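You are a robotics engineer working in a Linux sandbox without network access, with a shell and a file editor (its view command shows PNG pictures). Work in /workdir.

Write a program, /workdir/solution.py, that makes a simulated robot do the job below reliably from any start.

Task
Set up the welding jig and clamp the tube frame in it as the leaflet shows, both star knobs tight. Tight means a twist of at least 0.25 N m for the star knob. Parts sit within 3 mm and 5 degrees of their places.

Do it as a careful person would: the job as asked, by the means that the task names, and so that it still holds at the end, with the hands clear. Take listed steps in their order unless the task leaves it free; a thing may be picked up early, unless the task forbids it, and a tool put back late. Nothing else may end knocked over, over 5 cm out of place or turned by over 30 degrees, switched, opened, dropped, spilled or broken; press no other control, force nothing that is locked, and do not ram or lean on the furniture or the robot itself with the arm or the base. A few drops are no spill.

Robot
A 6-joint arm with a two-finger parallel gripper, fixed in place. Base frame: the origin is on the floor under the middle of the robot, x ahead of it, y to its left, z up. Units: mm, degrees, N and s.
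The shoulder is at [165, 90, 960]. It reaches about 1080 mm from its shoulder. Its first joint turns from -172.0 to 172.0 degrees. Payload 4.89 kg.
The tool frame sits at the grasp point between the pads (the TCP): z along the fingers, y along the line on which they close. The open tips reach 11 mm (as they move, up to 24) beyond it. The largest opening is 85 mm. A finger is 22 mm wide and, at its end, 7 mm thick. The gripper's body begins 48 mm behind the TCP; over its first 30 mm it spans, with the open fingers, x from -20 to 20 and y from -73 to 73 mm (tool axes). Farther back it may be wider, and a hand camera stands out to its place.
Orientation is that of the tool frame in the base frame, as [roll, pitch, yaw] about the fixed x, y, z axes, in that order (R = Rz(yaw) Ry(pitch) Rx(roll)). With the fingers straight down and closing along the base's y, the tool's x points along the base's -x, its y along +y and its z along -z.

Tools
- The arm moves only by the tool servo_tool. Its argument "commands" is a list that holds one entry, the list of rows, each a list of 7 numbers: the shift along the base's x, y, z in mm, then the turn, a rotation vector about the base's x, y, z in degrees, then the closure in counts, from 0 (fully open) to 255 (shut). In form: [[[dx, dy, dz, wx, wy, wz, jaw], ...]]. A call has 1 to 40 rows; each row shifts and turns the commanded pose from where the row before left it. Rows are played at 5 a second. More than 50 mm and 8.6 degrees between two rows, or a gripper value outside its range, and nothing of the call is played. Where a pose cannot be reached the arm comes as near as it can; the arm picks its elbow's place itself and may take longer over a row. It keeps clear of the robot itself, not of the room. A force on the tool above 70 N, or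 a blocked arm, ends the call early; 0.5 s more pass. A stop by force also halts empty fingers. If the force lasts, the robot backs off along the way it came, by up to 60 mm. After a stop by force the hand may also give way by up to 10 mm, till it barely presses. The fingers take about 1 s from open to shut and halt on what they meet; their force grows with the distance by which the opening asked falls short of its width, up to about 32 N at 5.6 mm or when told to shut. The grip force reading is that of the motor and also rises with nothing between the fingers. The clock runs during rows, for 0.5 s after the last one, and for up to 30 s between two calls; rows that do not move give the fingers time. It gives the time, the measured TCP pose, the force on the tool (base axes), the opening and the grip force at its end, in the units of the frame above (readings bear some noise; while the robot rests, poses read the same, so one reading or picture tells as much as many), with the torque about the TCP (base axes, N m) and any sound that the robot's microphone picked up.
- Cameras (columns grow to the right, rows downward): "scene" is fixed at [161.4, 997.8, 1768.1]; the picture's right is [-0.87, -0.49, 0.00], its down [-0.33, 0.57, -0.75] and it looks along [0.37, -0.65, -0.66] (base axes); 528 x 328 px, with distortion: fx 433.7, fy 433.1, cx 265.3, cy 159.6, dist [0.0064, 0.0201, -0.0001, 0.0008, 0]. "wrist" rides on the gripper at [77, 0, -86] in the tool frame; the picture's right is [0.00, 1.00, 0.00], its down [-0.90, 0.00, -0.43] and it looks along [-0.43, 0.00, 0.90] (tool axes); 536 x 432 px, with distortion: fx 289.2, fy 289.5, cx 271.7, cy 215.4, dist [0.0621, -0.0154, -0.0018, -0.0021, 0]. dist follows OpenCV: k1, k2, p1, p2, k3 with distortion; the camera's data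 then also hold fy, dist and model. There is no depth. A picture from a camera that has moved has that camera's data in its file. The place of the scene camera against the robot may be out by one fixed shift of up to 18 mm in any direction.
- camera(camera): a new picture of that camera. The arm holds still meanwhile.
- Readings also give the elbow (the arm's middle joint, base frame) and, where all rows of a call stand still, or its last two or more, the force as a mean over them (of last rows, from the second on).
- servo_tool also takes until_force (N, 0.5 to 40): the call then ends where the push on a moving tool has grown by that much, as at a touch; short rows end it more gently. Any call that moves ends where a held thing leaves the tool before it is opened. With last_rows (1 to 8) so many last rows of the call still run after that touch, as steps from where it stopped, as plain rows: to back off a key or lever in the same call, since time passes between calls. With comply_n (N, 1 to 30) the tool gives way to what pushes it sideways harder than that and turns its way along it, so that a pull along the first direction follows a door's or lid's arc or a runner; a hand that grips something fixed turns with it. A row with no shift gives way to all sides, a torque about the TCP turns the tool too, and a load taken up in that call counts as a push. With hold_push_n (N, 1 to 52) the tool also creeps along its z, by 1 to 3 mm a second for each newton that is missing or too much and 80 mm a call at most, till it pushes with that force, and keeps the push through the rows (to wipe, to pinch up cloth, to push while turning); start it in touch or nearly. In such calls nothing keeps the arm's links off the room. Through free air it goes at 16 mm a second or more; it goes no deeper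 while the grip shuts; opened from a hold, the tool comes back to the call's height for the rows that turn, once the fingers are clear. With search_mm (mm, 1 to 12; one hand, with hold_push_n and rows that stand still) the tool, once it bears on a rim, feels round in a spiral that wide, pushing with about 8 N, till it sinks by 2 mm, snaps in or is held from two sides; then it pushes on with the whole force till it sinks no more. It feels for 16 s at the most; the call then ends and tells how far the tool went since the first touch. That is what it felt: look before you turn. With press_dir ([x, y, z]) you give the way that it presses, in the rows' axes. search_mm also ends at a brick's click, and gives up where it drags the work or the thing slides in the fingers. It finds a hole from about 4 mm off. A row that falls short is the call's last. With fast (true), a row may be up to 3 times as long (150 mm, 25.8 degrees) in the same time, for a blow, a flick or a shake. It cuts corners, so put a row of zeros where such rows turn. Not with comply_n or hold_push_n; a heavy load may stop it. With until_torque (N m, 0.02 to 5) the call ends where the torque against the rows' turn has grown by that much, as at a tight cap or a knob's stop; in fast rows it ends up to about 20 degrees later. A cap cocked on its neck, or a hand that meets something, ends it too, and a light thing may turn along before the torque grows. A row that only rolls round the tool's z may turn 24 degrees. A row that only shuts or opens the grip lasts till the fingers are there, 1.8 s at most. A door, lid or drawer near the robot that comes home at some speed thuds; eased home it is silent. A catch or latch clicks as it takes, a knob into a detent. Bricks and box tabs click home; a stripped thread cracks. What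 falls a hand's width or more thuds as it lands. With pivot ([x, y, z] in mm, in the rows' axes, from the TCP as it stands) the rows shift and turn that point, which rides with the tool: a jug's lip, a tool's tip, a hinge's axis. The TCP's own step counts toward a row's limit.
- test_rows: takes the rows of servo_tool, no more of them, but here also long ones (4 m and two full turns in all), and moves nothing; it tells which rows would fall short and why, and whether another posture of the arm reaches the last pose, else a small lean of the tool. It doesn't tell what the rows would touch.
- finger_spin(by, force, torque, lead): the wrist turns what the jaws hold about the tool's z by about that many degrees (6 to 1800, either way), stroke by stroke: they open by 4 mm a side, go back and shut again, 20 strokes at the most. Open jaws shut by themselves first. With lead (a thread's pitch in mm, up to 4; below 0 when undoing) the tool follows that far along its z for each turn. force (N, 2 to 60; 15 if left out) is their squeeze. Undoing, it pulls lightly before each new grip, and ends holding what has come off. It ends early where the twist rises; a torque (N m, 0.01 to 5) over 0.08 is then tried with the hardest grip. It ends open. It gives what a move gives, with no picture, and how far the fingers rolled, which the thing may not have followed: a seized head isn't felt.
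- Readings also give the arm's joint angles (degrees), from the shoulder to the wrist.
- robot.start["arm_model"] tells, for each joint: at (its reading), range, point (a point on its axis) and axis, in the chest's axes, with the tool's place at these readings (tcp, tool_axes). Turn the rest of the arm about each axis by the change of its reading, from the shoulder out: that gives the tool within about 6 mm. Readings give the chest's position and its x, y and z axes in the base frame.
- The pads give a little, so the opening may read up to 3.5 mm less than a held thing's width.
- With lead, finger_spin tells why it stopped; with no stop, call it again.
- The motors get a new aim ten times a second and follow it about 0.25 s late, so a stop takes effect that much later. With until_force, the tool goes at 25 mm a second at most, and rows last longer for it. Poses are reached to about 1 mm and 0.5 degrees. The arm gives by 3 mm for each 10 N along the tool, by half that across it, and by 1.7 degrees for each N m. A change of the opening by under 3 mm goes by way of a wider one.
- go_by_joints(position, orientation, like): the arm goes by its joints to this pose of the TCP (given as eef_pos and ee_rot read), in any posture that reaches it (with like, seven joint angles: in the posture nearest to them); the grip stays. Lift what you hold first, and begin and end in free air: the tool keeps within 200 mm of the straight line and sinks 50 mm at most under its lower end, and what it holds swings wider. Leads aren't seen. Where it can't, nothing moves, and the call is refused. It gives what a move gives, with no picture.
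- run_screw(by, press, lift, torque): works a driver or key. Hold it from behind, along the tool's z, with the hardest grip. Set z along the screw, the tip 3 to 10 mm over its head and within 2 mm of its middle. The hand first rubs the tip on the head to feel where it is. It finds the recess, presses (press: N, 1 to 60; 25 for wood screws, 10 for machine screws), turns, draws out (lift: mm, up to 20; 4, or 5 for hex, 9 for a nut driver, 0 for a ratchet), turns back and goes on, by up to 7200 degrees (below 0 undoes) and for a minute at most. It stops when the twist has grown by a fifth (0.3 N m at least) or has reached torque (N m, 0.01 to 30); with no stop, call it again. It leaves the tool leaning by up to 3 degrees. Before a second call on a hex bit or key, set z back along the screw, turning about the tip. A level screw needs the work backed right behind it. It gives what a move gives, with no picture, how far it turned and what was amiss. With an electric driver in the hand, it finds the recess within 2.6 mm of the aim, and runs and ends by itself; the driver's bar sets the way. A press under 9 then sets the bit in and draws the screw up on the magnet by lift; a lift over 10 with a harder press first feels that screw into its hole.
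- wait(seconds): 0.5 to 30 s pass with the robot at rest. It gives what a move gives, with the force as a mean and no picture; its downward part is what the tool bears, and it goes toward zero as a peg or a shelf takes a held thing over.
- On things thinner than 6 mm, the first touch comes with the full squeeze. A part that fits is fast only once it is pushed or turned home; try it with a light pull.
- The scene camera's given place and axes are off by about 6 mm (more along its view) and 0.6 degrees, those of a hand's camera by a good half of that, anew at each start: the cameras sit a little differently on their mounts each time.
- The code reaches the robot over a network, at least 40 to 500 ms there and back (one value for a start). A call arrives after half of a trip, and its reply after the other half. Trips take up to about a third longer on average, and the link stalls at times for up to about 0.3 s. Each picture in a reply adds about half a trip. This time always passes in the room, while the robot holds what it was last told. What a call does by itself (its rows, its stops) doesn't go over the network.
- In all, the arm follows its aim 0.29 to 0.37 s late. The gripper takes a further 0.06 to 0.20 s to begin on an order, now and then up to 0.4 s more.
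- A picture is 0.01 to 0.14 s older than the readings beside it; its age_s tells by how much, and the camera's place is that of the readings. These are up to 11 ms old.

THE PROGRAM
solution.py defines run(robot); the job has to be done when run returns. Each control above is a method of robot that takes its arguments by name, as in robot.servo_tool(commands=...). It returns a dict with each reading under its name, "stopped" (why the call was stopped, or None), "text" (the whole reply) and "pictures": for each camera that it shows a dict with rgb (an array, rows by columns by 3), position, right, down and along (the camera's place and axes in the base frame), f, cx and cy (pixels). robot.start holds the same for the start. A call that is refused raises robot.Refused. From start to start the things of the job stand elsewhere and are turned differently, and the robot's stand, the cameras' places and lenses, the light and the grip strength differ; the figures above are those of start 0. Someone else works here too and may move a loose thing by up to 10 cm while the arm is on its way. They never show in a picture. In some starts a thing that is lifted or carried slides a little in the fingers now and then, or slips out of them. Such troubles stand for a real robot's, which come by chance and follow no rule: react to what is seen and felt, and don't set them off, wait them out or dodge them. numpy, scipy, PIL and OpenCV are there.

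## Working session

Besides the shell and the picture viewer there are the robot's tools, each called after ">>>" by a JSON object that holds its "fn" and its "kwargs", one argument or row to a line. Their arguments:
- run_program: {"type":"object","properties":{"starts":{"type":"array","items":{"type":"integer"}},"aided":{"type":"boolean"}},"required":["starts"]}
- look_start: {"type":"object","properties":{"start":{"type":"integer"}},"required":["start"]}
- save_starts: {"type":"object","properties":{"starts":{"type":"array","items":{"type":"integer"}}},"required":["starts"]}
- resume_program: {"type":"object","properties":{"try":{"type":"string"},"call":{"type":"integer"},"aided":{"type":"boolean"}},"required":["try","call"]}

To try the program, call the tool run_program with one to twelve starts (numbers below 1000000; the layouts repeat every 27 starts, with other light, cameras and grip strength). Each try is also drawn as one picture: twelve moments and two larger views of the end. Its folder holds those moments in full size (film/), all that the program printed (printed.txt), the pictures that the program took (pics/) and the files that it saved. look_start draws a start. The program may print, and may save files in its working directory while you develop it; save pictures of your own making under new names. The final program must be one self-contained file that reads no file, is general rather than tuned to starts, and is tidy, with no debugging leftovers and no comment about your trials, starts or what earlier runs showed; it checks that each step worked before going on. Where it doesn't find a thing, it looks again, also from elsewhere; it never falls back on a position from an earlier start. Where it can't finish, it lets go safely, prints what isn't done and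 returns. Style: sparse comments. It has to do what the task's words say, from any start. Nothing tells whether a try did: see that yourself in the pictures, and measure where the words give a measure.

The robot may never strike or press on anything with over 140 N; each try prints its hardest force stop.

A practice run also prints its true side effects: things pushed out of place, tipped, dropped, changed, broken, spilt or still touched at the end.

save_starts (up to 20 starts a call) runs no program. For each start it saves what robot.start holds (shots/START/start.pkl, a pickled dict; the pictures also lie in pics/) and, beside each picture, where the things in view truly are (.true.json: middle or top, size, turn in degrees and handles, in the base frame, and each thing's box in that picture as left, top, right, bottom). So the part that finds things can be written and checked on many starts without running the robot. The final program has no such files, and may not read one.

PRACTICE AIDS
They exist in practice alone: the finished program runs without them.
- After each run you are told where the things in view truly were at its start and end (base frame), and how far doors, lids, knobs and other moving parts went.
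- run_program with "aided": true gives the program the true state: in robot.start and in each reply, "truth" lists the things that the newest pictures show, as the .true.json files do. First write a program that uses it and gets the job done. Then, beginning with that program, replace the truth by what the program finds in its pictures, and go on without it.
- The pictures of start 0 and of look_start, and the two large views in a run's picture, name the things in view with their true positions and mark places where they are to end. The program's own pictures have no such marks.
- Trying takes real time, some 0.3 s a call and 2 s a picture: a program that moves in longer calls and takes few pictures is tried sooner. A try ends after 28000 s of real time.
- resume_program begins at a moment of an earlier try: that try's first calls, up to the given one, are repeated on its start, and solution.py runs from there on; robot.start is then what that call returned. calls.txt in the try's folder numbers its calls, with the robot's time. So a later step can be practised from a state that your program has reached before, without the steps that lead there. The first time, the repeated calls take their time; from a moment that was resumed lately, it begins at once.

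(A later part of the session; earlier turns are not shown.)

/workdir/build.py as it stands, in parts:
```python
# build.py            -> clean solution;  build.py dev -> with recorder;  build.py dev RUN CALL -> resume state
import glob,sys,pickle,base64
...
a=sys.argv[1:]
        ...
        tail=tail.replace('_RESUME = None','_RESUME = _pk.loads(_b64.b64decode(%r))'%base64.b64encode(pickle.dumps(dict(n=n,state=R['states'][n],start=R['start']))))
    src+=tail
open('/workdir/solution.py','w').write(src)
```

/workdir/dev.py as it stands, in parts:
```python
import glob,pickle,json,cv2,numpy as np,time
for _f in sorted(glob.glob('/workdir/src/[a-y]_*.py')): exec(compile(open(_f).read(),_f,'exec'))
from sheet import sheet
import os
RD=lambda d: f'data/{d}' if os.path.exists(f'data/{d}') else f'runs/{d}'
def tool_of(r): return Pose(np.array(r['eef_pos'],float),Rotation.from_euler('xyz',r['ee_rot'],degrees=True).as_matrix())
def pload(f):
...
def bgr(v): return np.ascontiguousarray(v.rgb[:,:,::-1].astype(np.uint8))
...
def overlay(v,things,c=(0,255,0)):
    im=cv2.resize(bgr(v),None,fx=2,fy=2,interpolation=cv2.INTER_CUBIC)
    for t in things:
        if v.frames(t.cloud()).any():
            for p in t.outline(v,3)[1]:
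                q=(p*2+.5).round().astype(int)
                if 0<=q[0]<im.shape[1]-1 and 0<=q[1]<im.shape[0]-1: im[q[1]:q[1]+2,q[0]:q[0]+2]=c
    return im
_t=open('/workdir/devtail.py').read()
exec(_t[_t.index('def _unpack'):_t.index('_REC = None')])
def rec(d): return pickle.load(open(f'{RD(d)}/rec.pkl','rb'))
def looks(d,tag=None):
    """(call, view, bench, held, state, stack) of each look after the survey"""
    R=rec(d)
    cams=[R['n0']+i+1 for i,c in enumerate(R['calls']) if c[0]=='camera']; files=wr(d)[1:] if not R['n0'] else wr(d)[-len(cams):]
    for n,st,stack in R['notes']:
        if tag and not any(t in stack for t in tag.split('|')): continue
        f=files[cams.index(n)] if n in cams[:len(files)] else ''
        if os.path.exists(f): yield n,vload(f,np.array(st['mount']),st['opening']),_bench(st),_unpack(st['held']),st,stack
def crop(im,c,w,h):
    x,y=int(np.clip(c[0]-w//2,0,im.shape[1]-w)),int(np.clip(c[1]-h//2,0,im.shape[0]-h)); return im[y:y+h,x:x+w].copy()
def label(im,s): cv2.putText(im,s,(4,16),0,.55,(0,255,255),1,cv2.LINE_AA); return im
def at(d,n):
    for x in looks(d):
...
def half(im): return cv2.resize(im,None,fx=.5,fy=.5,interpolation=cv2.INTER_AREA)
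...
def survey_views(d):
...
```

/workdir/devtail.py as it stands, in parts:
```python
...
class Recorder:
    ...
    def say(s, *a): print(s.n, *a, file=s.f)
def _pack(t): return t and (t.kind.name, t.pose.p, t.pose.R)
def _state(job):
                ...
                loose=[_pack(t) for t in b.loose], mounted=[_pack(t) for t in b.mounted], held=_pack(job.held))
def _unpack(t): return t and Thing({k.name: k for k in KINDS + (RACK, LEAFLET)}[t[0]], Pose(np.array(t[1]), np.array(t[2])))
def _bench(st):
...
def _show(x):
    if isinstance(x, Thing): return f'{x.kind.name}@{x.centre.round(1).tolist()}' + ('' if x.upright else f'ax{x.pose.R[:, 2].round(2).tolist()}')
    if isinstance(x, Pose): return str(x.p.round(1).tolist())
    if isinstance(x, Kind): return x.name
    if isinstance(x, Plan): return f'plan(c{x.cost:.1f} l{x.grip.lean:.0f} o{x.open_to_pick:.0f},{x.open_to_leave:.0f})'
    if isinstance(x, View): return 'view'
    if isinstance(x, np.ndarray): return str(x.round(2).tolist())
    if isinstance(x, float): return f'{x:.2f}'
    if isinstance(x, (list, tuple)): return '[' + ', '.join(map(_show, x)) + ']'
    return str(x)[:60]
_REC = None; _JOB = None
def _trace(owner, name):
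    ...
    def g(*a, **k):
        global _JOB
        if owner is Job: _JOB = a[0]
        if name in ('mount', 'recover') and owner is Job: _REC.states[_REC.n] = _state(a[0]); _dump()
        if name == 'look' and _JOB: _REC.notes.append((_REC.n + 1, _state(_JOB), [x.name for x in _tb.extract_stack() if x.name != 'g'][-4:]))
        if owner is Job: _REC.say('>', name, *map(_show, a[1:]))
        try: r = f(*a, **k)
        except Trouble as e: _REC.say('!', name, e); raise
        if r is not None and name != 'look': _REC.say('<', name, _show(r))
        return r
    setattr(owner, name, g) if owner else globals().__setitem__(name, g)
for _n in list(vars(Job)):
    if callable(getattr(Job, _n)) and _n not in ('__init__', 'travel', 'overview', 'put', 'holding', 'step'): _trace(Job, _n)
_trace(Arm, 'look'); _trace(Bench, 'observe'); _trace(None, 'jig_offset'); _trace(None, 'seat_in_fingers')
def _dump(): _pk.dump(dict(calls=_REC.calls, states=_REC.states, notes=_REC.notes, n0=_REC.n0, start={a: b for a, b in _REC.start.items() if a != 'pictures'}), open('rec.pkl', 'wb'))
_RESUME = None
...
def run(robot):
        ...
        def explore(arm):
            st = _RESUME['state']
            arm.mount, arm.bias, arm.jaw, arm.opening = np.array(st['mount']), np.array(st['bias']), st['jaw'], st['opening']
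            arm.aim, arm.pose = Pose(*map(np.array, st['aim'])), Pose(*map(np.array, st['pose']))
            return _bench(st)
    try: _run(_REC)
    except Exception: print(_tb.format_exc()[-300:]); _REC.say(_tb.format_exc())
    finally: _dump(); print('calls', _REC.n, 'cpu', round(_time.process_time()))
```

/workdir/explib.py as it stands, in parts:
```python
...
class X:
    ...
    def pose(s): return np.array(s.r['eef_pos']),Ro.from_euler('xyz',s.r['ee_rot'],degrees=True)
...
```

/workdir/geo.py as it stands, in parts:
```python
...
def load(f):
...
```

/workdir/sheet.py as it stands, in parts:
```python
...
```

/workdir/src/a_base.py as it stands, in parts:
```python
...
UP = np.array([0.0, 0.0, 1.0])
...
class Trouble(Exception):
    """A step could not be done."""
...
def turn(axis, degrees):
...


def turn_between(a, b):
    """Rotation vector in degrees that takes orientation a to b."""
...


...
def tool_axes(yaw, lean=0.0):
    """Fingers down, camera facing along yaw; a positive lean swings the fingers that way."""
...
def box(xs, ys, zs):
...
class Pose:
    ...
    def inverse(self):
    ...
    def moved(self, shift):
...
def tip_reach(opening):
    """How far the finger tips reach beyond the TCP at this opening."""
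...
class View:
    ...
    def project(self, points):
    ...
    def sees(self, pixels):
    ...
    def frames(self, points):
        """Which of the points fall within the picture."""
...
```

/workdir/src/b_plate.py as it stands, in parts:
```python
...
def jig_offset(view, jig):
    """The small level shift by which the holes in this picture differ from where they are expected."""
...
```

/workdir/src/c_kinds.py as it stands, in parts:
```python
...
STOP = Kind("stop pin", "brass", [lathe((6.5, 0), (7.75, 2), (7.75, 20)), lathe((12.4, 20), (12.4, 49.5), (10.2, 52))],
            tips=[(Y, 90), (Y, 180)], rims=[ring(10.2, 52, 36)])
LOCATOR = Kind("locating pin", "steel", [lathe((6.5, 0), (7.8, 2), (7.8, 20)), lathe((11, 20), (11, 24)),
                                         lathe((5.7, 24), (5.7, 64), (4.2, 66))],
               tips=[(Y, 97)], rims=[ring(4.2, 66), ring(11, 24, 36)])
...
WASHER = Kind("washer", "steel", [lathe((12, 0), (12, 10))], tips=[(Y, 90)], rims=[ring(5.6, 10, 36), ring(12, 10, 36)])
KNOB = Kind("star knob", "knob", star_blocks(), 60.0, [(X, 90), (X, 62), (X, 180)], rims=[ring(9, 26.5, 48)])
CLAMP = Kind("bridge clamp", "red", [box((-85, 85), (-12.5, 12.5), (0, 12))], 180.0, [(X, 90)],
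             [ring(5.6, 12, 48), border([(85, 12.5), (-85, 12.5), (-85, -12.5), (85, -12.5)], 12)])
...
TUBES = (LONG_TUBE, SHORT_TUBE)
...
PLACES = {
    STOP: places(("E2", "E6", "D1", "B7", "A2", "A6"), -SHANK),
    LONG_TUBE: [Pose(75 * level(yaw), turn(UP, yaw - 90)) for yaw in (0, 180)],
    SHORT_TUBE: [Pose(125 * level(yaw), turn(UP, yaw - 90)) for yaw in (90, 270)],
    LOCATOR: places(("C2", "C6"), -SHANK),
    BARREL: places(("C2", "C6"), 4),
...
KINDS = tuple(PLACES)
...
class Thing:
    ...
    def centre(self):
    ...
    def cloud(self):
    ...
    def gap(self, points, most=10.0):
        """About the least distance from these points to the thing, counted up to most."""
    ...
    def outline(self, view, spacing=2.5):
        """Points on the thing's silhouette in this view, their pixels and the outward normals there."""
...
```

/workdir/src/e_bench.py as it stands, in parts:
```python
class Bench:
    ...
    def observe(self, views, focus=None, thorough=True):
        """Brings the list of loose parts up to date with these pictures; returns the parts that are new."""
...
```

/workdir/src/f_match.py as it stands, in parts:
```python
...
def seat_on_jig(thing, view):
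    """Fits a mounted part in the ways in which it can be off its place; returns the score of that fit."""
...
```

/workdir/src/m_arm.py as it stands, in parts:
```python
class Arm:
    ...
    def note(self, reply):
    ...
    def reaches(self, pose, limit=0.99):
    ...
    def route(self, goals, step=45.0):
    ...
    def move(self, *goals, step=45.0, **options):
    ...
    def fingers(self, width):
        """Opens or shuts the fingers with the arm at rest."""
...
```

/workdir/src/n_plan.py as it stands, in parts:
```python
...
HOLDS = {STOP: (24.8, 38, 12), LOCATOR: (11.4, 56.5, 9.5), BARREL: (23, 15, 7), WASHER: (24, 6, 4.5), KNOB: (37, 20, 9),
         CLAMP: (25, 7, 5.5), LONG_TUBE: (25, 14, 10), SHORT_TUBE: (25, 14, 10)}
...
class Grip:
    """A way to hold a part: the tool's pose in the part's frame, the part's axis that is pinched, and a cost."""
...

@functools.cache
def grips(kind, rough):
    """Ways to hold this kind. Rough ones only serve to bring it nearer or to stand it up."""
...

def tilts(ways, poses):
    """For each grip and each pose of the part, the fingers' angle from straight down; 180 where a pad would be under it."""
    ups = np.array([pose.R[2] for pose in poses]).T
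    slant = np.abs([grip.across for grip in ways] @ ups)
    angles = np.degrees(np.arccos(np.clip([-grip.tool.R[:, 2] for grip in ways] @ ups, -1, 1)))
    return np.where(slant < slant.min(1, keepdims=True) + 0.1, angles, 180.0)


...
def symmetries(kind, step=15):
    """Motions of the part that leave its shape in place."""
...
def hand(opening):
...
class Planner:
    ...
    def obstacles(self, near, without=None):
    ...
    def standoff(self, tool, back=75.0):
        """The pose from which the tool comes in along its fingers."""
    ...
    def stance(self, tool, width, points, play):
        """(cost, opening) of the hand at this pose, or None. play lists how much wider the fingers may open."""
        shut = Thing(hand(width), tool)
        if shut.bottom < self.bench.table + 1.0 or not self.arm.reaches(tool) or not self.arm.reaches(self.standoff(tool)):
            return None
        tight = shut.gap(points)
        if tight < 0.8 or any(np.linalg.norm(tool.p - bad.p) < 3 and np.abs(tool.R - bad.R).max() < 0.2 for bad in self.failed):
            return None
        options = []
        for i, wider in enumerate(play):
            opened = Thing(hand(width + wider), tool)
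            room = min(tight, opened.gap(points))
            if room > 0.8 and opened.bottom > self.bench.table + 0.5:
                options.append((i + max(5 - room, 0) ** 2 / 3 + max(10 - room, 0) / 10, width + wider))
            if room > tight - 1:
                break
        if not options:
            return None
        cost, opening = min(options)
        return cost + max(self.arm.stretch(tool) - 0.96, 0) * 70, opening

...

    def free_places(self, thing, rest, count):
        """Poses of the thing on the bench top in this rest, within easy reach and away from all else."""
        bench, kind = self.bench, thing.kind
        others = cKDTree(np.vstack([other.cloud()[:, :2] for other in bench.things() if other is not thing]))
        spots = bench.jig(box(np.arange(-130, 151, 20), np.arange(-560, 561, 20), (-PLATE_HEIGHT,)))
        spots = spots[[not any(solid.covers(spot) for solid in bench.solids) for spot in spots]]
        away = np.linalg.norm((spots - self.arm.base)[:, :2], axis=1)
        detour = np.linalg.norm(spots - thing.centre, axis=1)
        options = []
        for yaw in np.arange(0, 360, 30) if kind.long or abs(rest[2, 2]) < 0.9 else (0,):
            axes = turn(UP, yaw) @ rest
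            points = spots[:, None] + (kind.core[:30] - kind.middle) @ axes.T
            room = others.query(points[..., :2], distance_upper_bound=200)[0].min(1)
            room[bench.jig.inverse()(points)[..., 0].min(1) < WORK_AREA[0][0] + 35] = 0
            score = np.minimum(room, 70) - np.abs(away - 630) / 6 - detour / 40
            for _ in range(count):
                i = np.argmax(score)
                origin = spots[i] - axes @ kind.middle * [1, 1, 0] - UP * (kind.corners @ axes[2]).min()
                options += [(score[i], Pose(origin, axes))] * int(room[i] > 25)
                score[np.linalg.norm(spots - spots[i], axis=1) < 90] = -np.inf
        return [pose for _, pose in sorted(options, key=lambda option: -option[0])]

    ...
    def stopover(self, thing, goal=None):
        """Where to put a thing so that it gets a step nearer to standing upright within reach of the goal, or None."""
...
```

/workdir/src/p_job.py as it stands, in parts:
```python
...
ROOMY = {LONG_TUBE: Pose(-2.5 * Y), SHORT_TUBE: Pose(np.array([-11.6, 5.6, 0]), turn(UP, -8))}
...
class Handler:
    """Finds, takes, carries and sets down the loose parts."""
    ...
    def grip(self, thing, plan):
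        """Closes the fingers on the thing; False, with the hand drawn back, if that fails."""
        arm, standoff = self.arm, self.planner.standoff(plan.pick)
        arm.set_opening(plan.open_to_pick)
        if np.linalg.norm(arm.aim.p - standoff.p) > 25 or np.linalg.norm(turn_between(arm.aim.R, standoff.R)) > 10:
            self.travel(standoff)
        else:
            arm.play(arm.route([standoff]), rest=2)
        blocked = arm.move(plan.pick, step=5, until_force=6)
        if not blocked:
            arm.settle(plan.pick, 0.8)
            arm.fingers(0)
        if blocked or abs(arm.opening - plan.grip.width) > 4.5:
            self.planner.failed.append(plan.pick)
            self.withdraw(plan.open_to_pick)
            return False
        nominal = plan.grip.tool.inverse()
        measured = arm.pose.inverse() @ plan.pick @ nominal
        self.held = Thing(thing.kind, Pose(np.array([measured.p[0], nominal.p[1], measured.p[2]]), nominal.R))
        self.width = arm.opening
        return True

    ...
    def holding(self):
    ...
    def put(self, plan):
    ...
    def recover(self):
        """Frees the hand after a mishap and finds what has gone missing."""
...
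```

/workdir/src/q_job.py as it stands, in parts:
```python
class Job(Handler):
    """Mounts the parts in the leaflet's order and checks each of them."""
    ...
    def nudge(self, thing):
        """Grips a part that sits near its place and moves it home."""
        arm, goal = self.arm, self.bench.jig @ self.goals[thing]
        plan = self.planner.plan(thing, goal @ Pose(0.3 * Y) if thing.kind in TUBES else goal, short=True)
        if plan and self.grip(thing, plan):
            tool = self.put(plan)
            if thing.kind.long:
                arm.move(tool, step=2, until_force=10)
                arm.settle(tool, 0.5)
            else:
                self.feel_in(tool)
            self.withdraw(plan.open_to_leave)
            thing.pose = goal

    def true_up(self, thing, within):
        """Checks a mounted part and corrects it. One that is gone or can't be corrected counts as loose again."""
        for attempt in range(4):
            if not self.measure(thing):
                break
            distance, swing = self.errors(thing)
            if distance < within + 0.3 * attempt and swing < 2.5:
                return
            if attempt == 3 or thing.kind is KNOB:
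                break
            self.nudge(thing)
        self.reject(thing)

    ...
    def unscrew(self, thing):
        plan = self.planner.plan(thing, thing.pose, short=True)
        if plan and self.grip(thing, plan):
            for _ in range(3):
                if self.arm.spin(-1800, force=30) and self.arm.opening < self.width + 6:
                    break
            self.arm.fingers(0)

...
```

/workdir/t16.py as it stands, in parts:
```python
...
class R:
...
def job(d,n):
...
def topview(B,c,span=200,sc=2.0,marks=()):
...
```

```bash
cd /workdir && python - <<'E'
def sub(f,a,b):
    s=open('/workdir/'+f).read(); assert s.count(a)==1,(f,a,s.count(a)); open('/workdir/'+f,'w').write(s.replace(a,b))
sub('src/n_plan.py','    def free_places(','''    def correction(self, thing, goal):
        """A plan for the small move from where the thing is to this pose, or None."""
        plan = self.plan(thing, thing.pose)
        if plan:
            plan.put = goal @ thing.pose.inverse() @ plan.pick
        return plan

    def free_places(''')
sub('src/q_job.py','self.planner.plan(thing, goal @ Pose(0.3 * Y) if thing.kind in TUBES else goal, short=True)','self.planner.correction(thing, goal @ Pose(0.3 * Y) if thing.kind in TUBES else goal)')
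sub('src/q_job.py','self.planner.plan(thing, thing.pose, short=True)','self.planner.correction(thing, thing.pose)')
sub('src/q_job.py','distance < within + 0.3 * attempt and','distance < min(within + 0.5 * attempt, 2.7) and')
sub('devtail.py','''def _pack(t): return t and (t.kind.name, t.pose.p, t.pose.R)''','''def _pack(t): return t and (t.kind.name, t.pose.p, t.pose.R, t.askew)''')
sub('devtail.py','''Pose(np.array(t[1]), np.array(t[2])))''','''Pose(np.array(t[1]), np.array(t[2])), askew=len(t) > 3 and t[3])''')
sub('devtail.py',''' + ('' if x.upright else f'ax{x.pose.R[:, 2].round(2).tolist()}')''',''' + ('' if x.upright else f'ax{x.pose.R[:, 2].round(2).tolist()}') + '~' * x.askew + (f'q{x.quality:.2f}' if x.quality else '')''')
sub('devtail.py','''l{x.grip.lean:.0f} ''','''t{np.degrees(np.arccos(-x.pick.R[2, 2])):.0f},{np.degrees(np.arccos(-x.put.R[2, 2])):.0f} w{x.grip.width:.0f}{"X" * int(x.grip.across[2] > .9)} ''')
sub('devtail.py','''        if owner is Job: _JOB = a[0]
        if name in ('mount', 'recover') and owner is Job:''','''        if owner in (Job, Handler): _JOB = a[0]
        if name in ('mount', 'recover', 'faults'):''')
sub('devtail.py','''        if owner is Job: _REC.say('>', name, *map(_show, a[1:]))''','''        if owner in (Job, Handler): _REC.say('>', name, *map(_show, a[1:]))''')
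sub('devtail.py','''for _n in list(vars(Job)):
    if callable(getattr(Job, _n)) and _n not in ('__init__', 'travel', 'overview', 'put', 'holding', 'step'): _trace(Job, _n)
''','''for _c in (Job, Handler):
    for _n in list(vars(_c)):
        if callable(getattr(_c, _n)) and _n not in ('__init__', 'travel', 'overview', 'put', 'holding', 'check_hold', 'over', 'open_places', 'long_parts', 'pictures', 'withdraw'): _trace(_c, _n)
_trace(None, 'seat_on_jig')
_INJECT = {}
_travel = Handler.travel
def _drop_travel(self, goal):
    if self.held and self.holding() and _tb.extract_stack()[-3].name == 'g' and _tb.extract_stack()[-2].name == 'insert':
        rng = _REC.__dict__.setdefault('rng', np.random.default_rng(int(abs(sum(_REC.r.start['pictures']['scene']['position'])) * 1000)))
        done = _REC.__dict__.setdefault('dropped', [])
        name = self.held.kind.name
        chance, most, far = _INJECT.get(name, (0, 0, 0))
        if done.count(name) < most and rng.random() < chance:
            done.append(name)
            way = self.planner.way(goal, self.held); poses = self.arm.route(way, 20); k = len(self.arm.route(way[:1], 20))
            n = min(k + int(rng.random() * far / 20), len(poses) - 1)
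            _REC.say('INJECT', name)
            rows = [np.r_[b.p - a.p, turn_between(a.R, b.R), 255 if i < n - 2 else np.clip((85.2 - self.width - 12) / .337, 0, 255)].tolist() for i, (a, b) in enumerate(zip([self.arm.aim] + poses, poses[:n + 2]))]
            self.arm.note(_REC.servo_tool(commands=[rows[:40]])); self.arm.aim = self.arm.pose; self.arm.fingers(0)
            raise Trouble('injected drop')
    _travel(self, goal)
Handler.travel = _drop_travel
''')
sub('devtail.py','''            return _bench(st)
''','''            return _bench(st)
        init = Job.__init__
        def init2(self, arm, bench):
            init(self, arm, bench); self.held = _unpack(_RESUME['state']['held']); self.width = 20
            for t in bench.mounted: self.goals[t] = min(PLACES[t.kind], key=lambda p: np.linalg.norm(bench.jig(p.p) - t.pose.p))
            if self.held: self.recover()
        Job.__init__ = init2
''')
sub('build.py','''    src+=tail''','''    import os
    if os.environ.get('INJECT'): tail=tail.replace('_INJECT = {}','_INJECT = '+os.environ['INJECT'])
    src+=tail''')
E
cat > t18.py <<'E'
from t16 import *
from dev import _bench,_show,_unpack
import sys
for d in sys.argv[1:]:
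    r=rec(d); J=job(d,min(r['states'])); B=J.bench; out=[]; t0=time.time()
    for k in KINDS:
        for i,pl in enumerate(PLACES[k]):
            goal=B.jig@pl; first=goal@ROOMY[k] if k in TUBES else goal
            things=[t for t in B.loose if t.kind is k]
            pls=[(p.cost,t,p) for t in things for p in [J.planner.plan(t,first,limit=6)] if p]
            if pls: c,t,p=min(pls,key=lambda o:o[0]); out.append(f'{c:.1f}')
            elif things:
                t=things[0]; t1=time.time(); s=J.planner.stopover(t,first); p=s and J.planner.plan(t,s,True)
                out.append(f'[{k.name} {_show(p)} {"up" if s and s.R[2,2]>.98 else "ly"} {time.time()-t1:.0f}s]')
            else: continue
            B.loose.remove(t); B.mounted.append(Thing(k,goal))
    print(d,' '.join(out),f'{time.time()-t0:.0f}s')
E
timeout 550 python -u t18.py 012_start{2,5,6,7,8} & timeout 550 python -u t18.py 012_start{4,12,17,22}; wait
```

```text
012_start4 0.4 0.4 0.4 0.4 0.7 1.3 1.4 1.8 1.9 5.0 1.3 1.4 1.3 1.4 0.6 9.6 4.9 4.9 0.0 [star knob plan(c2.7 t8,8 w37 o51,45) up 1s] 6s
012_start2 0.4 0.4 0.4 0.6 0.9 4.8 1.3 1.6 0.9 1.0 1.5 1.3 1.4 1.3 0.3 3.5 4.9 5.3 [star knob plan(c4.9 t30,30 w37 o51,45) up 2s] [star knob plan(c3.5 t23,23 w37 o51,45) up 1s] 12s
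012_start5 0.4 0.4 0.4 0.4 0.6 1.3 1.3 1.6 0.9 1.0 4.3 [locating pin plan(c0.6 t1,1 w11 o25,19) ly 2s] 1.4 2.0 0.5 0.5 5.3 8.9 0.0 [star knob plan(c2.0 t15,15 w37 o51,45) up 1s] 5s
012_start12 0.4 0.4 0.4 0.4 0.8 1.7 1.4 8.7 1.0 1.4 1.4 1.3 3.7 4.1 [bridge clamp plan(c3.3 t0,0 w25 o39,33) up 2s] [bridge clamp None ly 3s] 4.9 5.1 0.0 [star knob plan(c5.6 t38,38 w37 o51,45) up 2s] 14s
012_start6 0.4 0.4 0.4 0.4 0.4 0.4 1.5 1.4 2.2 10.7 1.3 1.4 1.3 1.4 0.3 0.6 4.9 4.9 0.0 0.0 3s
012_start7 0.4 0.4 0.4 0.4 0.6 [stop pin plan(c1.5 t0,0 w52X o66,60) ly 2s] 1.3 1.5 1.4 1.0 1.5 1.2 1.5 1.2 0.3 0.4 4.9 4.9 0.0 0.0 4s
012_start8 0.4 0.4 0.6 0.6 0.6 0.7 1.6 2.5 2.0 1.0 1.3 2.6 1.3 1.3 0.4 0.5 8.9 [washer None ly 7s] 0.0 [star knob plan(c3.6 t23,23 w37 o51,45) up 1s] 10s
012_start17 0.4 0.4 0.4 3.1 4.6 6.4 3.6 [long tube plan(c8.4 t38,37 w25 o39,33) up 3s] 1.6 1.0 1.4 [locating pin plan(c8.8 t17,7 w66X o80,74) ly 11s] 1.4 1.2 0.5 1.2 5.1 5.1 0.0 0.0 27s
012_start22 0.4 0.4 0.4 0.4 1.3 [stop pin plan(c0.9 t0,0 w52X o66,60) ly 3s] 1.6 2.3 1.1 1.7 1.4 1.2 1.4 2.2 0.3 0.4 4.9 4.9 0.0 0.0 6s
```

```bash
cd /workdir && cat > t19.py <<'E'
from t16 import *
from dev import _bench,_show,_unpack
def why(J,t,rough=True,maxn=4000):
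    P=J.planner; k=t.kind; ways=grips(k,rough); starts=[t.pose@s for s in symmetries(STOP if k is KNOB else k)]
    T=tilts(ways,starts); pts=P.obstacles(t.centre,t); import collections; C=collections.defaultdict(collections.Counter)
    for g,row in zip(ways,T):
        for p,a in zip(starts,row):
            if a<63:
                tool=p@g.tool; shut=Thing(hand(g.width),tool)
                r='table' if shut.bottom<J.bench.table+1 else 'reach' if not J.arm.reaches(tool) else 'reach2' if not J.arm.reaches(P.standoff(tool)) else 'tight' if shut.gap(pts)<.8 else 'open' if not P.stance(tool,g.width,pts,(14,10,7)) else 'OK'
                C[round(a/7.5)*7.5][r]+=1
    for a in sorted(C): print('  ',a,dict(C[a]))
if __name__=='__main__':
  ims=[]
  for d,k in (('012_start8',WASHER),('012_start12',CLAMP),('012_start7',STOP)):
    r=rec(d); J=job(d,min(r['states'])); B=J.bench
    t=max([t for t in B.loose if t.kind is k],key=lambda t:np.linalg.norm(t.centre-J.arm.base)+1000*(not t.upright))
    print(d,_show(t),np.linalg.norm((t.centre-J.arm.base)[:2])); why(J,t); ims.append(topview(B,t.centre,200,1))
  cv2.imwrite('tmp/a.png',np.hstack(ims))
E
rm -f tmp/a.png; timeout 500 python -u t19.py
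```

```text
012_start8 washer@[971.3, -476.7, 745.4] 1028.4788930059037
   0.0 {'table': 240, 'reach': 360}
   7.5 {'table': 672, 'reach': 96}
   15.0 {'table': 624, 'reach': 96}
   22.5 {'table': 720}
   30.0 {'table': 720}
   37.5 {'table': 720}
   45.0 {'table': 720}
   52.5 {'table': 816}
   60.0 {'table': 816}
012_start12 bridge clamp@[1035.4, -299.2, 746.3] 1020.1837447690186
   0.0 {'reach': 28}
   7.5 {'table': 168, 'reach': 56}
   15.0 {'table': 308, 'reach': 28}
   22.5 {'table': 280}
   30.0 {'table': 392}
   37.5 {'table': 280}
   45.0 {'table': 280}
   52.5 {'table': 280}
   60.0 {'table': 280}
012_start7 stop pin@[455.5, 122.0, 752.8]ax[-1.0, -0.02, 0.0] 414.0034935762788
   0.0 {'table': 14, 'OK': 35, 'reach': 15}
   7.5 {'table': 32, 'OK': 30, 'reach': 30}
   15.0 {'table': 44, 'OK': 50, 'reach': 42}
   22.5 {'table': 44, 'OK': 14, 'reach': 42}
   30.0 {'table': 72, 'OK': 36, 'reach': 39, 'tight': 1}
   37.5 {'table': 60, 'OK': 12, 'reach': 36}
   45.0 {'table': 96, 'OK': 25, 'reach': 32, 'tight': 3}
   52.5 {'table': 98, 'OK': 13, 'reach': 13}
   60.0 {'table': 132, 'open': 2, 'OK': 14, 'tight': 7, 'reach': 13}
```

View /workdir/tmp/a.png

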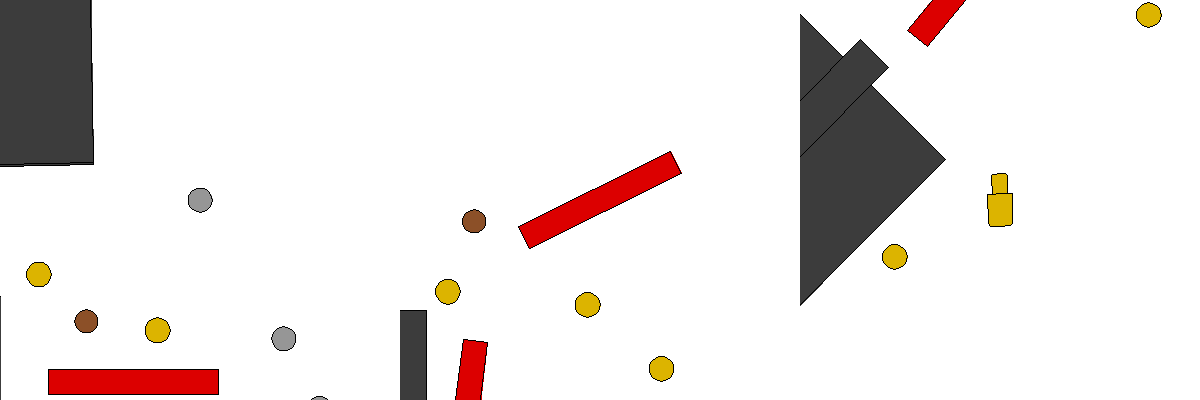

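```bash
cd /workdir && python - <<'E'
def sub(f,a,b):
    s=open('/workdir/'+f).read(); assert s.count(a)==1,(f,a,s.count(a)); open('/workdir/'+f,'w').write(s.replace(a,b))
def between(f,a,b,new):
    s=open('src/'+f).read(); i=s.index(a); j=s.index(b,i) if b else len(s); open('src/'+f,'w').write(s[:i]+new+s[j:])
between('n_plan.py','@functools.cache\ndef grips','def tilts','''def side_grips(kind, rough, shift, flip):
    """Grips on the part's sides, as it is mounted."""
    width, height, depth = HOLDS[kind]
    height, tip = 44 if kind is LOCATOR and rough else height, tip_reach(width)
    tips = box((-11, 11), (-width / 2 - 7, width / 2 + 7), (tip,))
    contact = box(shift + np.arange(-10, 11, 4) if kind.long else (0,), (0,), np.arange(kind.height, 2 * height - kind.height, -0.5))
    widest = (60 if kind.long else 180) if rough else 0 if kind is KNOB else 30
    for lean, side in itertools.product(np.arange(-widest, widest + 1, 7.5), (0, -8, 8, -16, 16) if kind.long and rough else (0,)):
        axes = tool_axes(flip, lean) @ turn(X, side)
        deepest = Pose(np.array([shift, 0, height]) - axes[:, 2] * (tip - depth), axes)
        least = max(deepest(tips)[:, 2].min() - 0.9, -9) / axes[2, 2] if abs(lean) < 63 else 0
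        for less in max(least, 0) + np.arange(0, depth, 2.5):
            tool = deepest.moved(-less * axes[:, 2])
            x, _, z = tool.inverse()(contact).T
            overlap = np.sum((np.abs(x) < 9.5) & (z < tip - 2)) / 2
            if overlap >= 3.5:
                yield Grip(tool, Y, width, abs(shift) / (12 if kind.long else 8) + less / 3 + abs(side) / 2 + 3 / overlap)


def end_grips(kind, shift, flip):
    """Grips on the top and the underside of a part that lies on its side."""
    for lean, past, roll in itertools.product(np.arange(-45, 46, 15) if kind.long else (0,),
                                              (7, 3, -1, -4) if kind.height < 30 else (7, 3), (90, -90)):
        axes = turn(X, roll) @ tool_axes(flip, lean)
        tool = Pose(kind.middle + shift * X - axes[:, 2] * (tip_reach(kind.height) - past), axes)
        yield Grip(tool, UP, kind.height, 3 + kind.height / 15 + abs(shift) / 12 - past / 5)


@functools.cache
def grips(kind, rough):
    """Ways to hold this kind. Rough ones only serve to bring it nearer or to stand it up."""
    shifts = np.arange(-1, 1.1, 1 / 3) * kind.high[0] * (0.7 if rough else 0.2) if kind.long else (0, -4, 4, -7, 7)
    ways = []
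    for shift, flip in itertools.product(shifts, (0, 180) if kind.period == 360 else (0,)):
        ways += itertools.chain(side_grips(kind, rough, shift, flip), end_grips(kind, shift, flip) if rough else ())
    return ways


''')
sub('src/n_plan.py','shut.bottom < self.bench.table + 1.0','shut.bottom < self.bench.table + 0.6')
sub('src/n_plan.py','opened.bottom > self.bench.table + 0.5','opened.bottom > self.bench.table + 0.3')
sub('src/p_job.py','''        blocked = arm.move(plan.pick, step=5, until_force=6)
''','''        arm.move(plan.pick, step=5, until_force=6)
        blocked = (plan.pick.p - arm.pose.p) @ plan.pick.R[:, 2] > 3
''')
E
timeout 550 python -u t18.py 012_start{2,5,6,7,8} & timeout 550 python -u t18.py 012_start{4,12,17,22}; wait
```

```text
012_start4 0.5 0.5 0.5 0.5 0.8 1.5 1.5 1.8 1.9 4.6 1.5 1.6 1.5 1.7 0.7 9.3 2.5 2.5 0.3 [star knob plan(c2.9 t8,8 w37 o51,45) up 1s] 7s
012_start2 0.5 0.5 0.6 0.7 1.0 4.5 1.4 1.6 1.0 1.1 1.6 1.4 1.6 1.5 0.4 3.1 2.5 3.0 [star knob plan(c5.2 t30,30 w37 o51,45) up 3s] [star knob plan(c3.8 t23,23 w37 o51,45) up 2s] 14s
012_start5 0.5 0.5 0.5 0.5 0.7 1.5 1.3 1.7 1.0 1.0 4.4 [locating pin plan(c0.7 t1,1 w11 o25,19) ly 2s] 1.6 2.3 0.6 0.6 3.8 7.1 0.3 [star knob plan(c2.3 t15,15 w37 o51,45) up 1s] 7s
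012_start6 0.5 0.5 0.5 0.5 0.5 0.5 1.6 1.4 2.2 9.6 1.4 1.6 1.5 1.7 0.4 0.7 2.5 2.5 0.3 0.3 2s
012_start12 0.5 0.5 0.5 0.5 0.9 1.9 1.4 7.9 1.0 1.4 1.6 1.5 3.9 4.4 [bridge clamp plan(c3.4 t0,0 w25 o39,33) up 3s] [bridge clamp plan(c11.1 t38,37 w25 o39,33) up 3s] 2.5 2.7 0.3 [star knob plan(c5.9 t38,38 w37 o51,45) up 4s] 17s
012_start7 0.5 0.5 0.5 0.5 0.7 [stop pin plan(c1.4 t0,0 w25 o39,33) ly 2s] 1.3 1.5 1.5 1.0 1.7 1.4 1.7 1.5 0.4 0.5 2.5 2.5 0.3 0.3 3s
012_start8 0.5 0.5 0.7 0.7 0.7 0.8 1.7 2.6 2.1 1.0 1.5 2.8 1.6 1.6 0.5 0.6 7.0 [washer plan(c8.6 t30,30 w24 o38,32) up 3s] 0.3 [star knob plan(c3.8 t23,23 w37 o51,45) up 1s] 7s
012_start17 0.5 0.6 0.5 3.2 4.7 6.4 3.6 10.8 1.7 1.0 1.5 [locating pin plan(c14.2 t17,7 w66X o80,74) ly 13s] 1.6 1.5 0.6 1.3 2.7 2.8 0.3 0.3 30s
012_start22 0.5 0.5 0.5 0.5 1.4 [stop pin plan(c5.4 t0,0 w52X o66,60) ly 5s] 1.6 2.3 1.1 1.8 1.6 1.4 1.7 2.4 0.4 0.5 2.5 2.5 0.3 0.3 7s
```

```bash
cd /workdir && cat > t20.py <<'E'
from dev import *
from dev import _bench,_show,_unpack
import sys
for d in sys.argv[1:]:
    t0=time.time(); out=[]; n_=0
    for n,v,B,h,st,stack in looks(d,'inspect|search'):
        if n>450 and d[-1] in '58': break
        before=list(B.loose); new=B.observe([v]); n_+=1
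        gone=[t for t in before if t not in B.loose]
        if new or gone: out.append(f'{n} +{_show(new)} -{_show(gone)}')
    print(d,n_,f'{time.time()-t0:.0f}s',*out[:8],sep='\n  ')
E
timeout 570 python -u t20.py 012_start{2,3,9,8} > tmp/o1 & timeout 570 python -u t20.py 012_start{17,4,22,6} > tmp/o2; wait; cut -c1-260 tmp/o1 tmp/o2
```

```text
012_start2
  28
  25s
012_start3
  26
  21s
  363 +[locating pin@[689.7, -403.9, 750.3]ax[-0.0, -0.99, -0.12]q0.86] -[]
012_start9
  17
  20s
  70 +[stop pin@[800.7, -348.0, 766.0]q1.00] -[]
  221 +[long tube@[747.7, 247.3, 752.5]ax[-0.03, 1.0, 0.0]q1.00] -[]
012_start8
  23
  37s
  84 +[star knob@[620.2, 279.2, 753.4]q1.00] -[long tube@[724.3, 211.9, 752.9], short tube@[699.2, 310.3, 752.9], short tube@[716.3, 418.1, 752.9]]
  104 +[] -[short tube@[699.2, 310.3, 752.9]]
  126 +[] -[short tube@[699.2, 310.3, 752.9]]
  146 +[stop pin@[711.2, -571.8, 766.4]q1.00] -[]
  164 +[stop pin@[841.3, -434.4, 766.4]q1.00] -[]
  202 +[long tube@[724.3, 211.8, 752.9]q0.99] -[]
  238 +[long tube@[832.4, 113.0, 752.9]q0.99] -[]
  276 +[short tube@[715.2, 418.3, 752.9]q0.98] -[]
012_start17
  36
  32s
  383 +[locating pin@[762.7, -288.9, 750.2]ax[-0.48, -0.87, -0.12]q0.99, locating pin@[688.4, -421.4, 750.2]ax[-0.01, -0.99, -0.12]q0.67] -[locating pin@[753.4, -284.7, 750.2]ax[-0.33, -0.93, -0.12]]
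012_start4
  16
  16s
012_start22
  19
  16s
012_start6
  61
  55s
  79 +[stop pin@[424.4, -540.4, 766.3]q1.00] -[]
  304 +[short tube@[964.8, -112.6, 752.8]q0.99, star knob@[881.3, 158.4, 753.3]q0.63] -[short tube@[1025.9, -58.3, 752.8]]
  527 +[star knob@[931.2, 83.3, 753.3]q0.97, star knob@[879.8, 157.5, 753.3]q0.88] -[]
  529 +[star knob@[931.4, 82.5, 753.3]q1.00] -[]
  531 +[star knob@[880.6, 157.4, 753.3]q1.00, star knob@[930.9, 82.4, 753.3]q1.00] -[]
  533 +[star knob@[880.1, 157.9, 753.3]q1.00] -[]
  560 +[star knob@[880.1, 156.7, 753.3]q1.00, star knob@[930.4, 81.5, 753.3]q0.80] -[]
  563 +[star knob@[933.2, 76.3, 753.3]ax[-0.0, 0.0, -1.0]q1.00] -[]
```

```bash
cd /workdir && cat > t21.py <<'E'
from dev import *
from dev import _bench,_show,_unpack
import sys,collections
S=collections.defaultdict(list); N=collections.defaultdict(list)
for d in ('012_start2','012_start3','012_start17','012_start6','011_start1'):
    for n,v,B,h,st,stack in looks(d,'measure'):
        t=B.mounted[-1]
        if t.kind in TUBES: continue
        off=jig_offset(v,B.jig); s=Thing(t.kind,t.pose.moved(off)); q=seat_on_jig(s,v)
        S[t.kind.name].append(f'{q:.2f}/{s.pose.p[2]-t.pose.p[2]:.1f}')
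        for sh in ([0,50,0],[0,-50,0]):
            s=Thing(t.kind,t.pose.moved(off+B.jig.R@sh)); N[t.kind.name].append(seat_on_jig(s,v))
for k in S: print(k,' '.join(S[k]),'| absent',np.percentile(N[k],[50,90,100]).round(2))
E
timeout 570 python -u t21.py
```

```text
stop pin 0.75/-1.2 0.75/-1.7 0.75/-2.2 0.74/-1.0 0.75/-1.8 0.68/-1.4 0.75/-0.9 0.75/-0.4 0.74/-1.7 0.72/-0.4 0.72/-1.7 0.73/-2.1 0.76/-2.3 0.78/-1.6 0.77/-2.3 0.70/-1.8 0.67/-2.1 0.74/-2.1 0.71/-1.5 0.72/-2.2 0.67/-2.0 0.73/-1.1 0.68/-2.5 0.73/-2.4 | absent [0.32 0.47 0.65]
locating pin 0.73/-0.4 0.79/-1.2 0.67/-1.9 0.70/-1.8 0.78/-1.0 0.82/-0.8 0.71/-0.4 0.79/-1.6 | absent [0.48 0.57 0.58]
hinge barrel 0.77/-1.9 0.75/-2.1 0.79/-2.6 0.70/-1.0 0.76/-2.4 0.81/-2.8 0.73/-1.4 0.81/-2.4 | absent [0.46 0.5  0.53]
bridge clamp 0.94/-1.2 0.93/0.0 0.94/0.8 0.94/-0.9 0.94/-0.9 0.94/-1.6 0.94/-1.1 0.94/-0.7 | absent [0.6  0.7  0.74]
washer 0.82/-0.8 0.83/0.7 0.81/-1.3 0.78/-1.1 0.82/-1.4 0.83/-0.3 0.83/0.0 0.82/-1.8 | absent [0.48 0.71 0.73]
star knob 0.83/-0.9 0.83/-0.9 0.83/-1.1 0.83/-1.2 0.82/-1.0 0.83/-1.0 | absent [0.41 0.57 0.62]
```

```bash
cd /workdir && cat > t22.py <<'E'
from dev import *
from dev import _bench,_show,_unpack
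ims=[]
for d,n in (('012_start8',84),('012_start8',146),('012_start3',363),('012_start17',383)):
    _,v,B,h,st,stack=at(d,n); new=B.observe([v]); im=overlay(v,at(d,n)[2].loose+[B.rack]); 
    for t in new:
        for p in t.outline(v,3)[1]: cv2.circle(im,tuple((p*2).astype(int).tolist()),2,(255,0,255),-1)
    ims.append(label(half(im),f'{d} {n}'))
cv2.imwrite('tmp/a.png',np.vstack([np.hstack(ims[:2]),np.hstack(ims[2:])]))
E
rm -f tmp/a.png; timeout 500 python -u t22.py; ls runs/012_start8/pics/*wrist.png | wc -l; grep -c " cam" runs/012_start8/log.txt
```

```text
141
140
```

View /workdir/tmp/a.png

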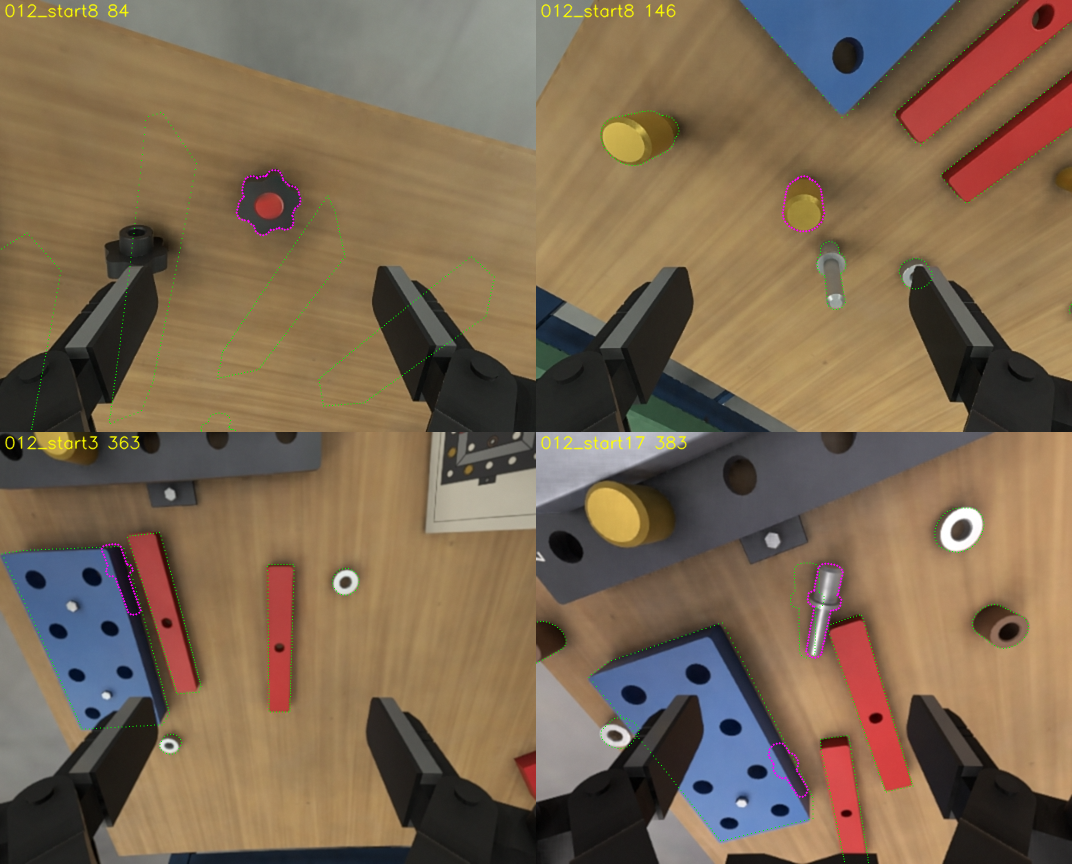

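```bash
cd /workdir && sed -i "s|^def wr(d): .*|def wr(d): return sorted(glob.glob(f'{RD(d)}/pics/*wrist.png'),key=lambda f:int(f.split('/')[-1].split('_')[0]))|" dev.py && ls runs/012_start8/pics | tail -3 && cat > t23.py <<'E'
from dev import *
from dev import _bench,_show,_unpack
ims=[]
for d in sorted(glob.glob('runs/012_*'))+['runs/011_start0','runs/011_start1']:
    d=d[5:]; V,B=survey_views(d)
    for t in B.loose:
        if t.kind is KNOB:
            v=min([v for v in V if v.frames(t.centre[None])[0] and v.sees(v.project(t.cloud()[::30])).all()],key=lambda v:np.linalg.norm(v.pose.p-t.centre))
            ims.append(label(cv2.resize(crop(bgr(v),v.project(t.centre),60,60),(150,150),interpolation=cv2.INTER_CUBIC),d[9:]))
ims+=[ims[0]*0]*8
cv2.imwrite('tmp/a.png',np.vstack([np.hstack(ims[i*7:i*7+7]) for i in range(4)]))
E
rm -f tmp/a.png; timeout 500 python -u t23.py; python - <<'E'
import json,glob,collections
for k in range(27):
    for f in glob.glob(f'/workdir/shots/{k}/pics/*scene.true.json'):
        T=json.load(open(f))['things']
        if k==8: print([t for t in T if 'knob' in t['name'] or 'washer' in t['name']][:2], set(t['name'] for t in T))
E
```

```text
988_wrist.png
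994_wrist.json
994_wrist.png
[{'name': 'thick washer', 'centre': [832.0, -559.0, 745.0], 'size': [24.0, 24.0, 10.0], 'yaw': 147.0, 'tilt': 0, 'foot_top_z': [740.0, 750.0], 'box': [375, 230, 385, 239]}] {'short frame tube', 'bridge clamp', 'long frame tube', 'thick washer', 'stop pin', 'locating pin', 'hinge barrel'}
```

View /workdir/tmp/a.png

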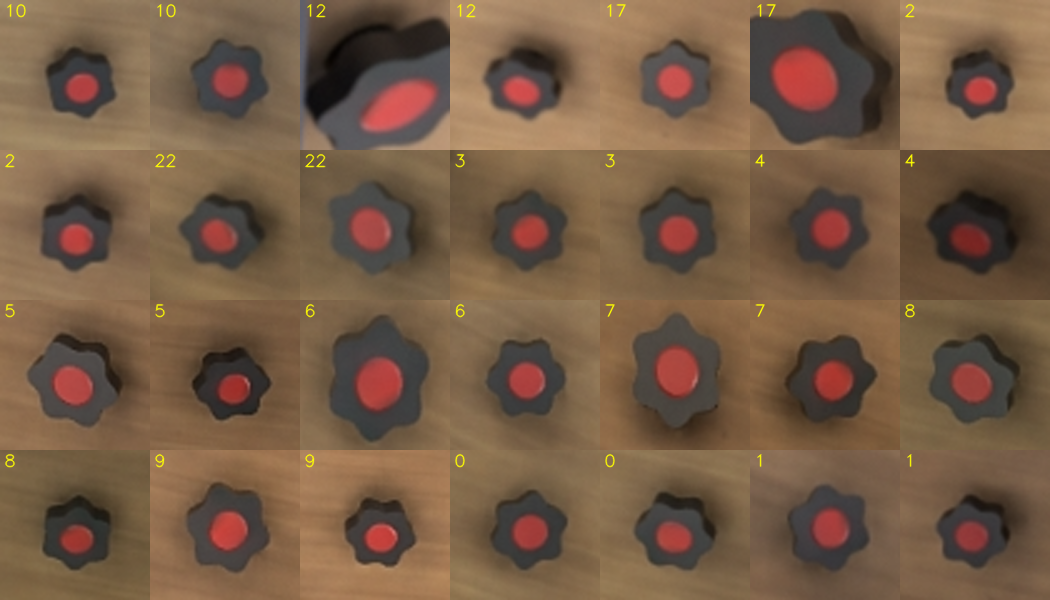

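```bash
cd /workdir && grep -E "^[0-9]+ (!|< lower|< observe \[s|> shift)" runs/012_start8/log.txt | grep -v "lower -\?0\." | awk '$1>450' | cut -c1-150 | tail -22; python - <<'E'
from dev import *
ims=[]
L=[x for x in looks('012_start8') if x[0]>450]
for n,v,B,h,st,stack in L[1:3]+L[-9:][:10]:
    ims.append(label(half(bgr(v)),str(n)))
ims+=[ims[0]*0]*8
cv2.imwrite('tmp/a.png',np.vstack([np.hstack(ims[i*4:i*4+4]) for i in range(3)]))
E
```

```text
702 > shift star knob@[620.4, 279.4, 753.4] [620.4, 279.4, 740.4]
722 > shift star knob@[620.4, 279.4, 753.4] [620.4, 279.4, 740.4]
739 > shift star knob@[620.4, 279.4, 753.4] [620.4, 279.4, 740.4]
757 > shift star knob@[620.4, 279.4, 753.4] [620.4, 279.4, 740.4]
777 ! choose no washer can be gripped
777 ! mount no washer can be gripped
777 > shift star knob@[620.4, 279.4, 753.4] [620.4, 279.4, 740.4]
794 > shift star knob@[620.4, 279.4, 753.4] [620.4, 279.4, 740.4]
811 > shift star knob@[620.4, 279.4, 753.4] [620.4, 279.4, 740.4]
831 > shift star knob@[620.4, 279.4, 753.4] [620.4, 279.4, 740.4]
851 > shift star knob@[620.4, 279.4, 753.4] [620.4, 279.4, 740.4]
867 > shift star knob@[620.4, 279.4, 753.4] [620.4, 279.4, 740.4]
886 ! choose no washer can be gripped
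886 ! mount no washer can be gripped
886 > shift star knob@[620.4, 279.4, 753.4] [620.4, 279.4, 740.4]
906 > shift star knob@[620.4, 279.4, 753.4] [620.4, 279.4, 740.4]
924 > shift star knob@[620.4, 279.4, 753.4] [620.4, 279.4, 740.4]
941 > shift star knob@[620.4, 279.4, 753.4] [620.4, 279.4, 740.4]
960 > shift star knob@[620.4, 279.4, 753.4] [620.4, 279.4, 740.4]
976 > shift star knob@[620.4, 279.4, 753.4] [620.4, 279.4, 740.4]
991 ! choose no washer can be gripped
991 ! mount no washer can be gripped
```

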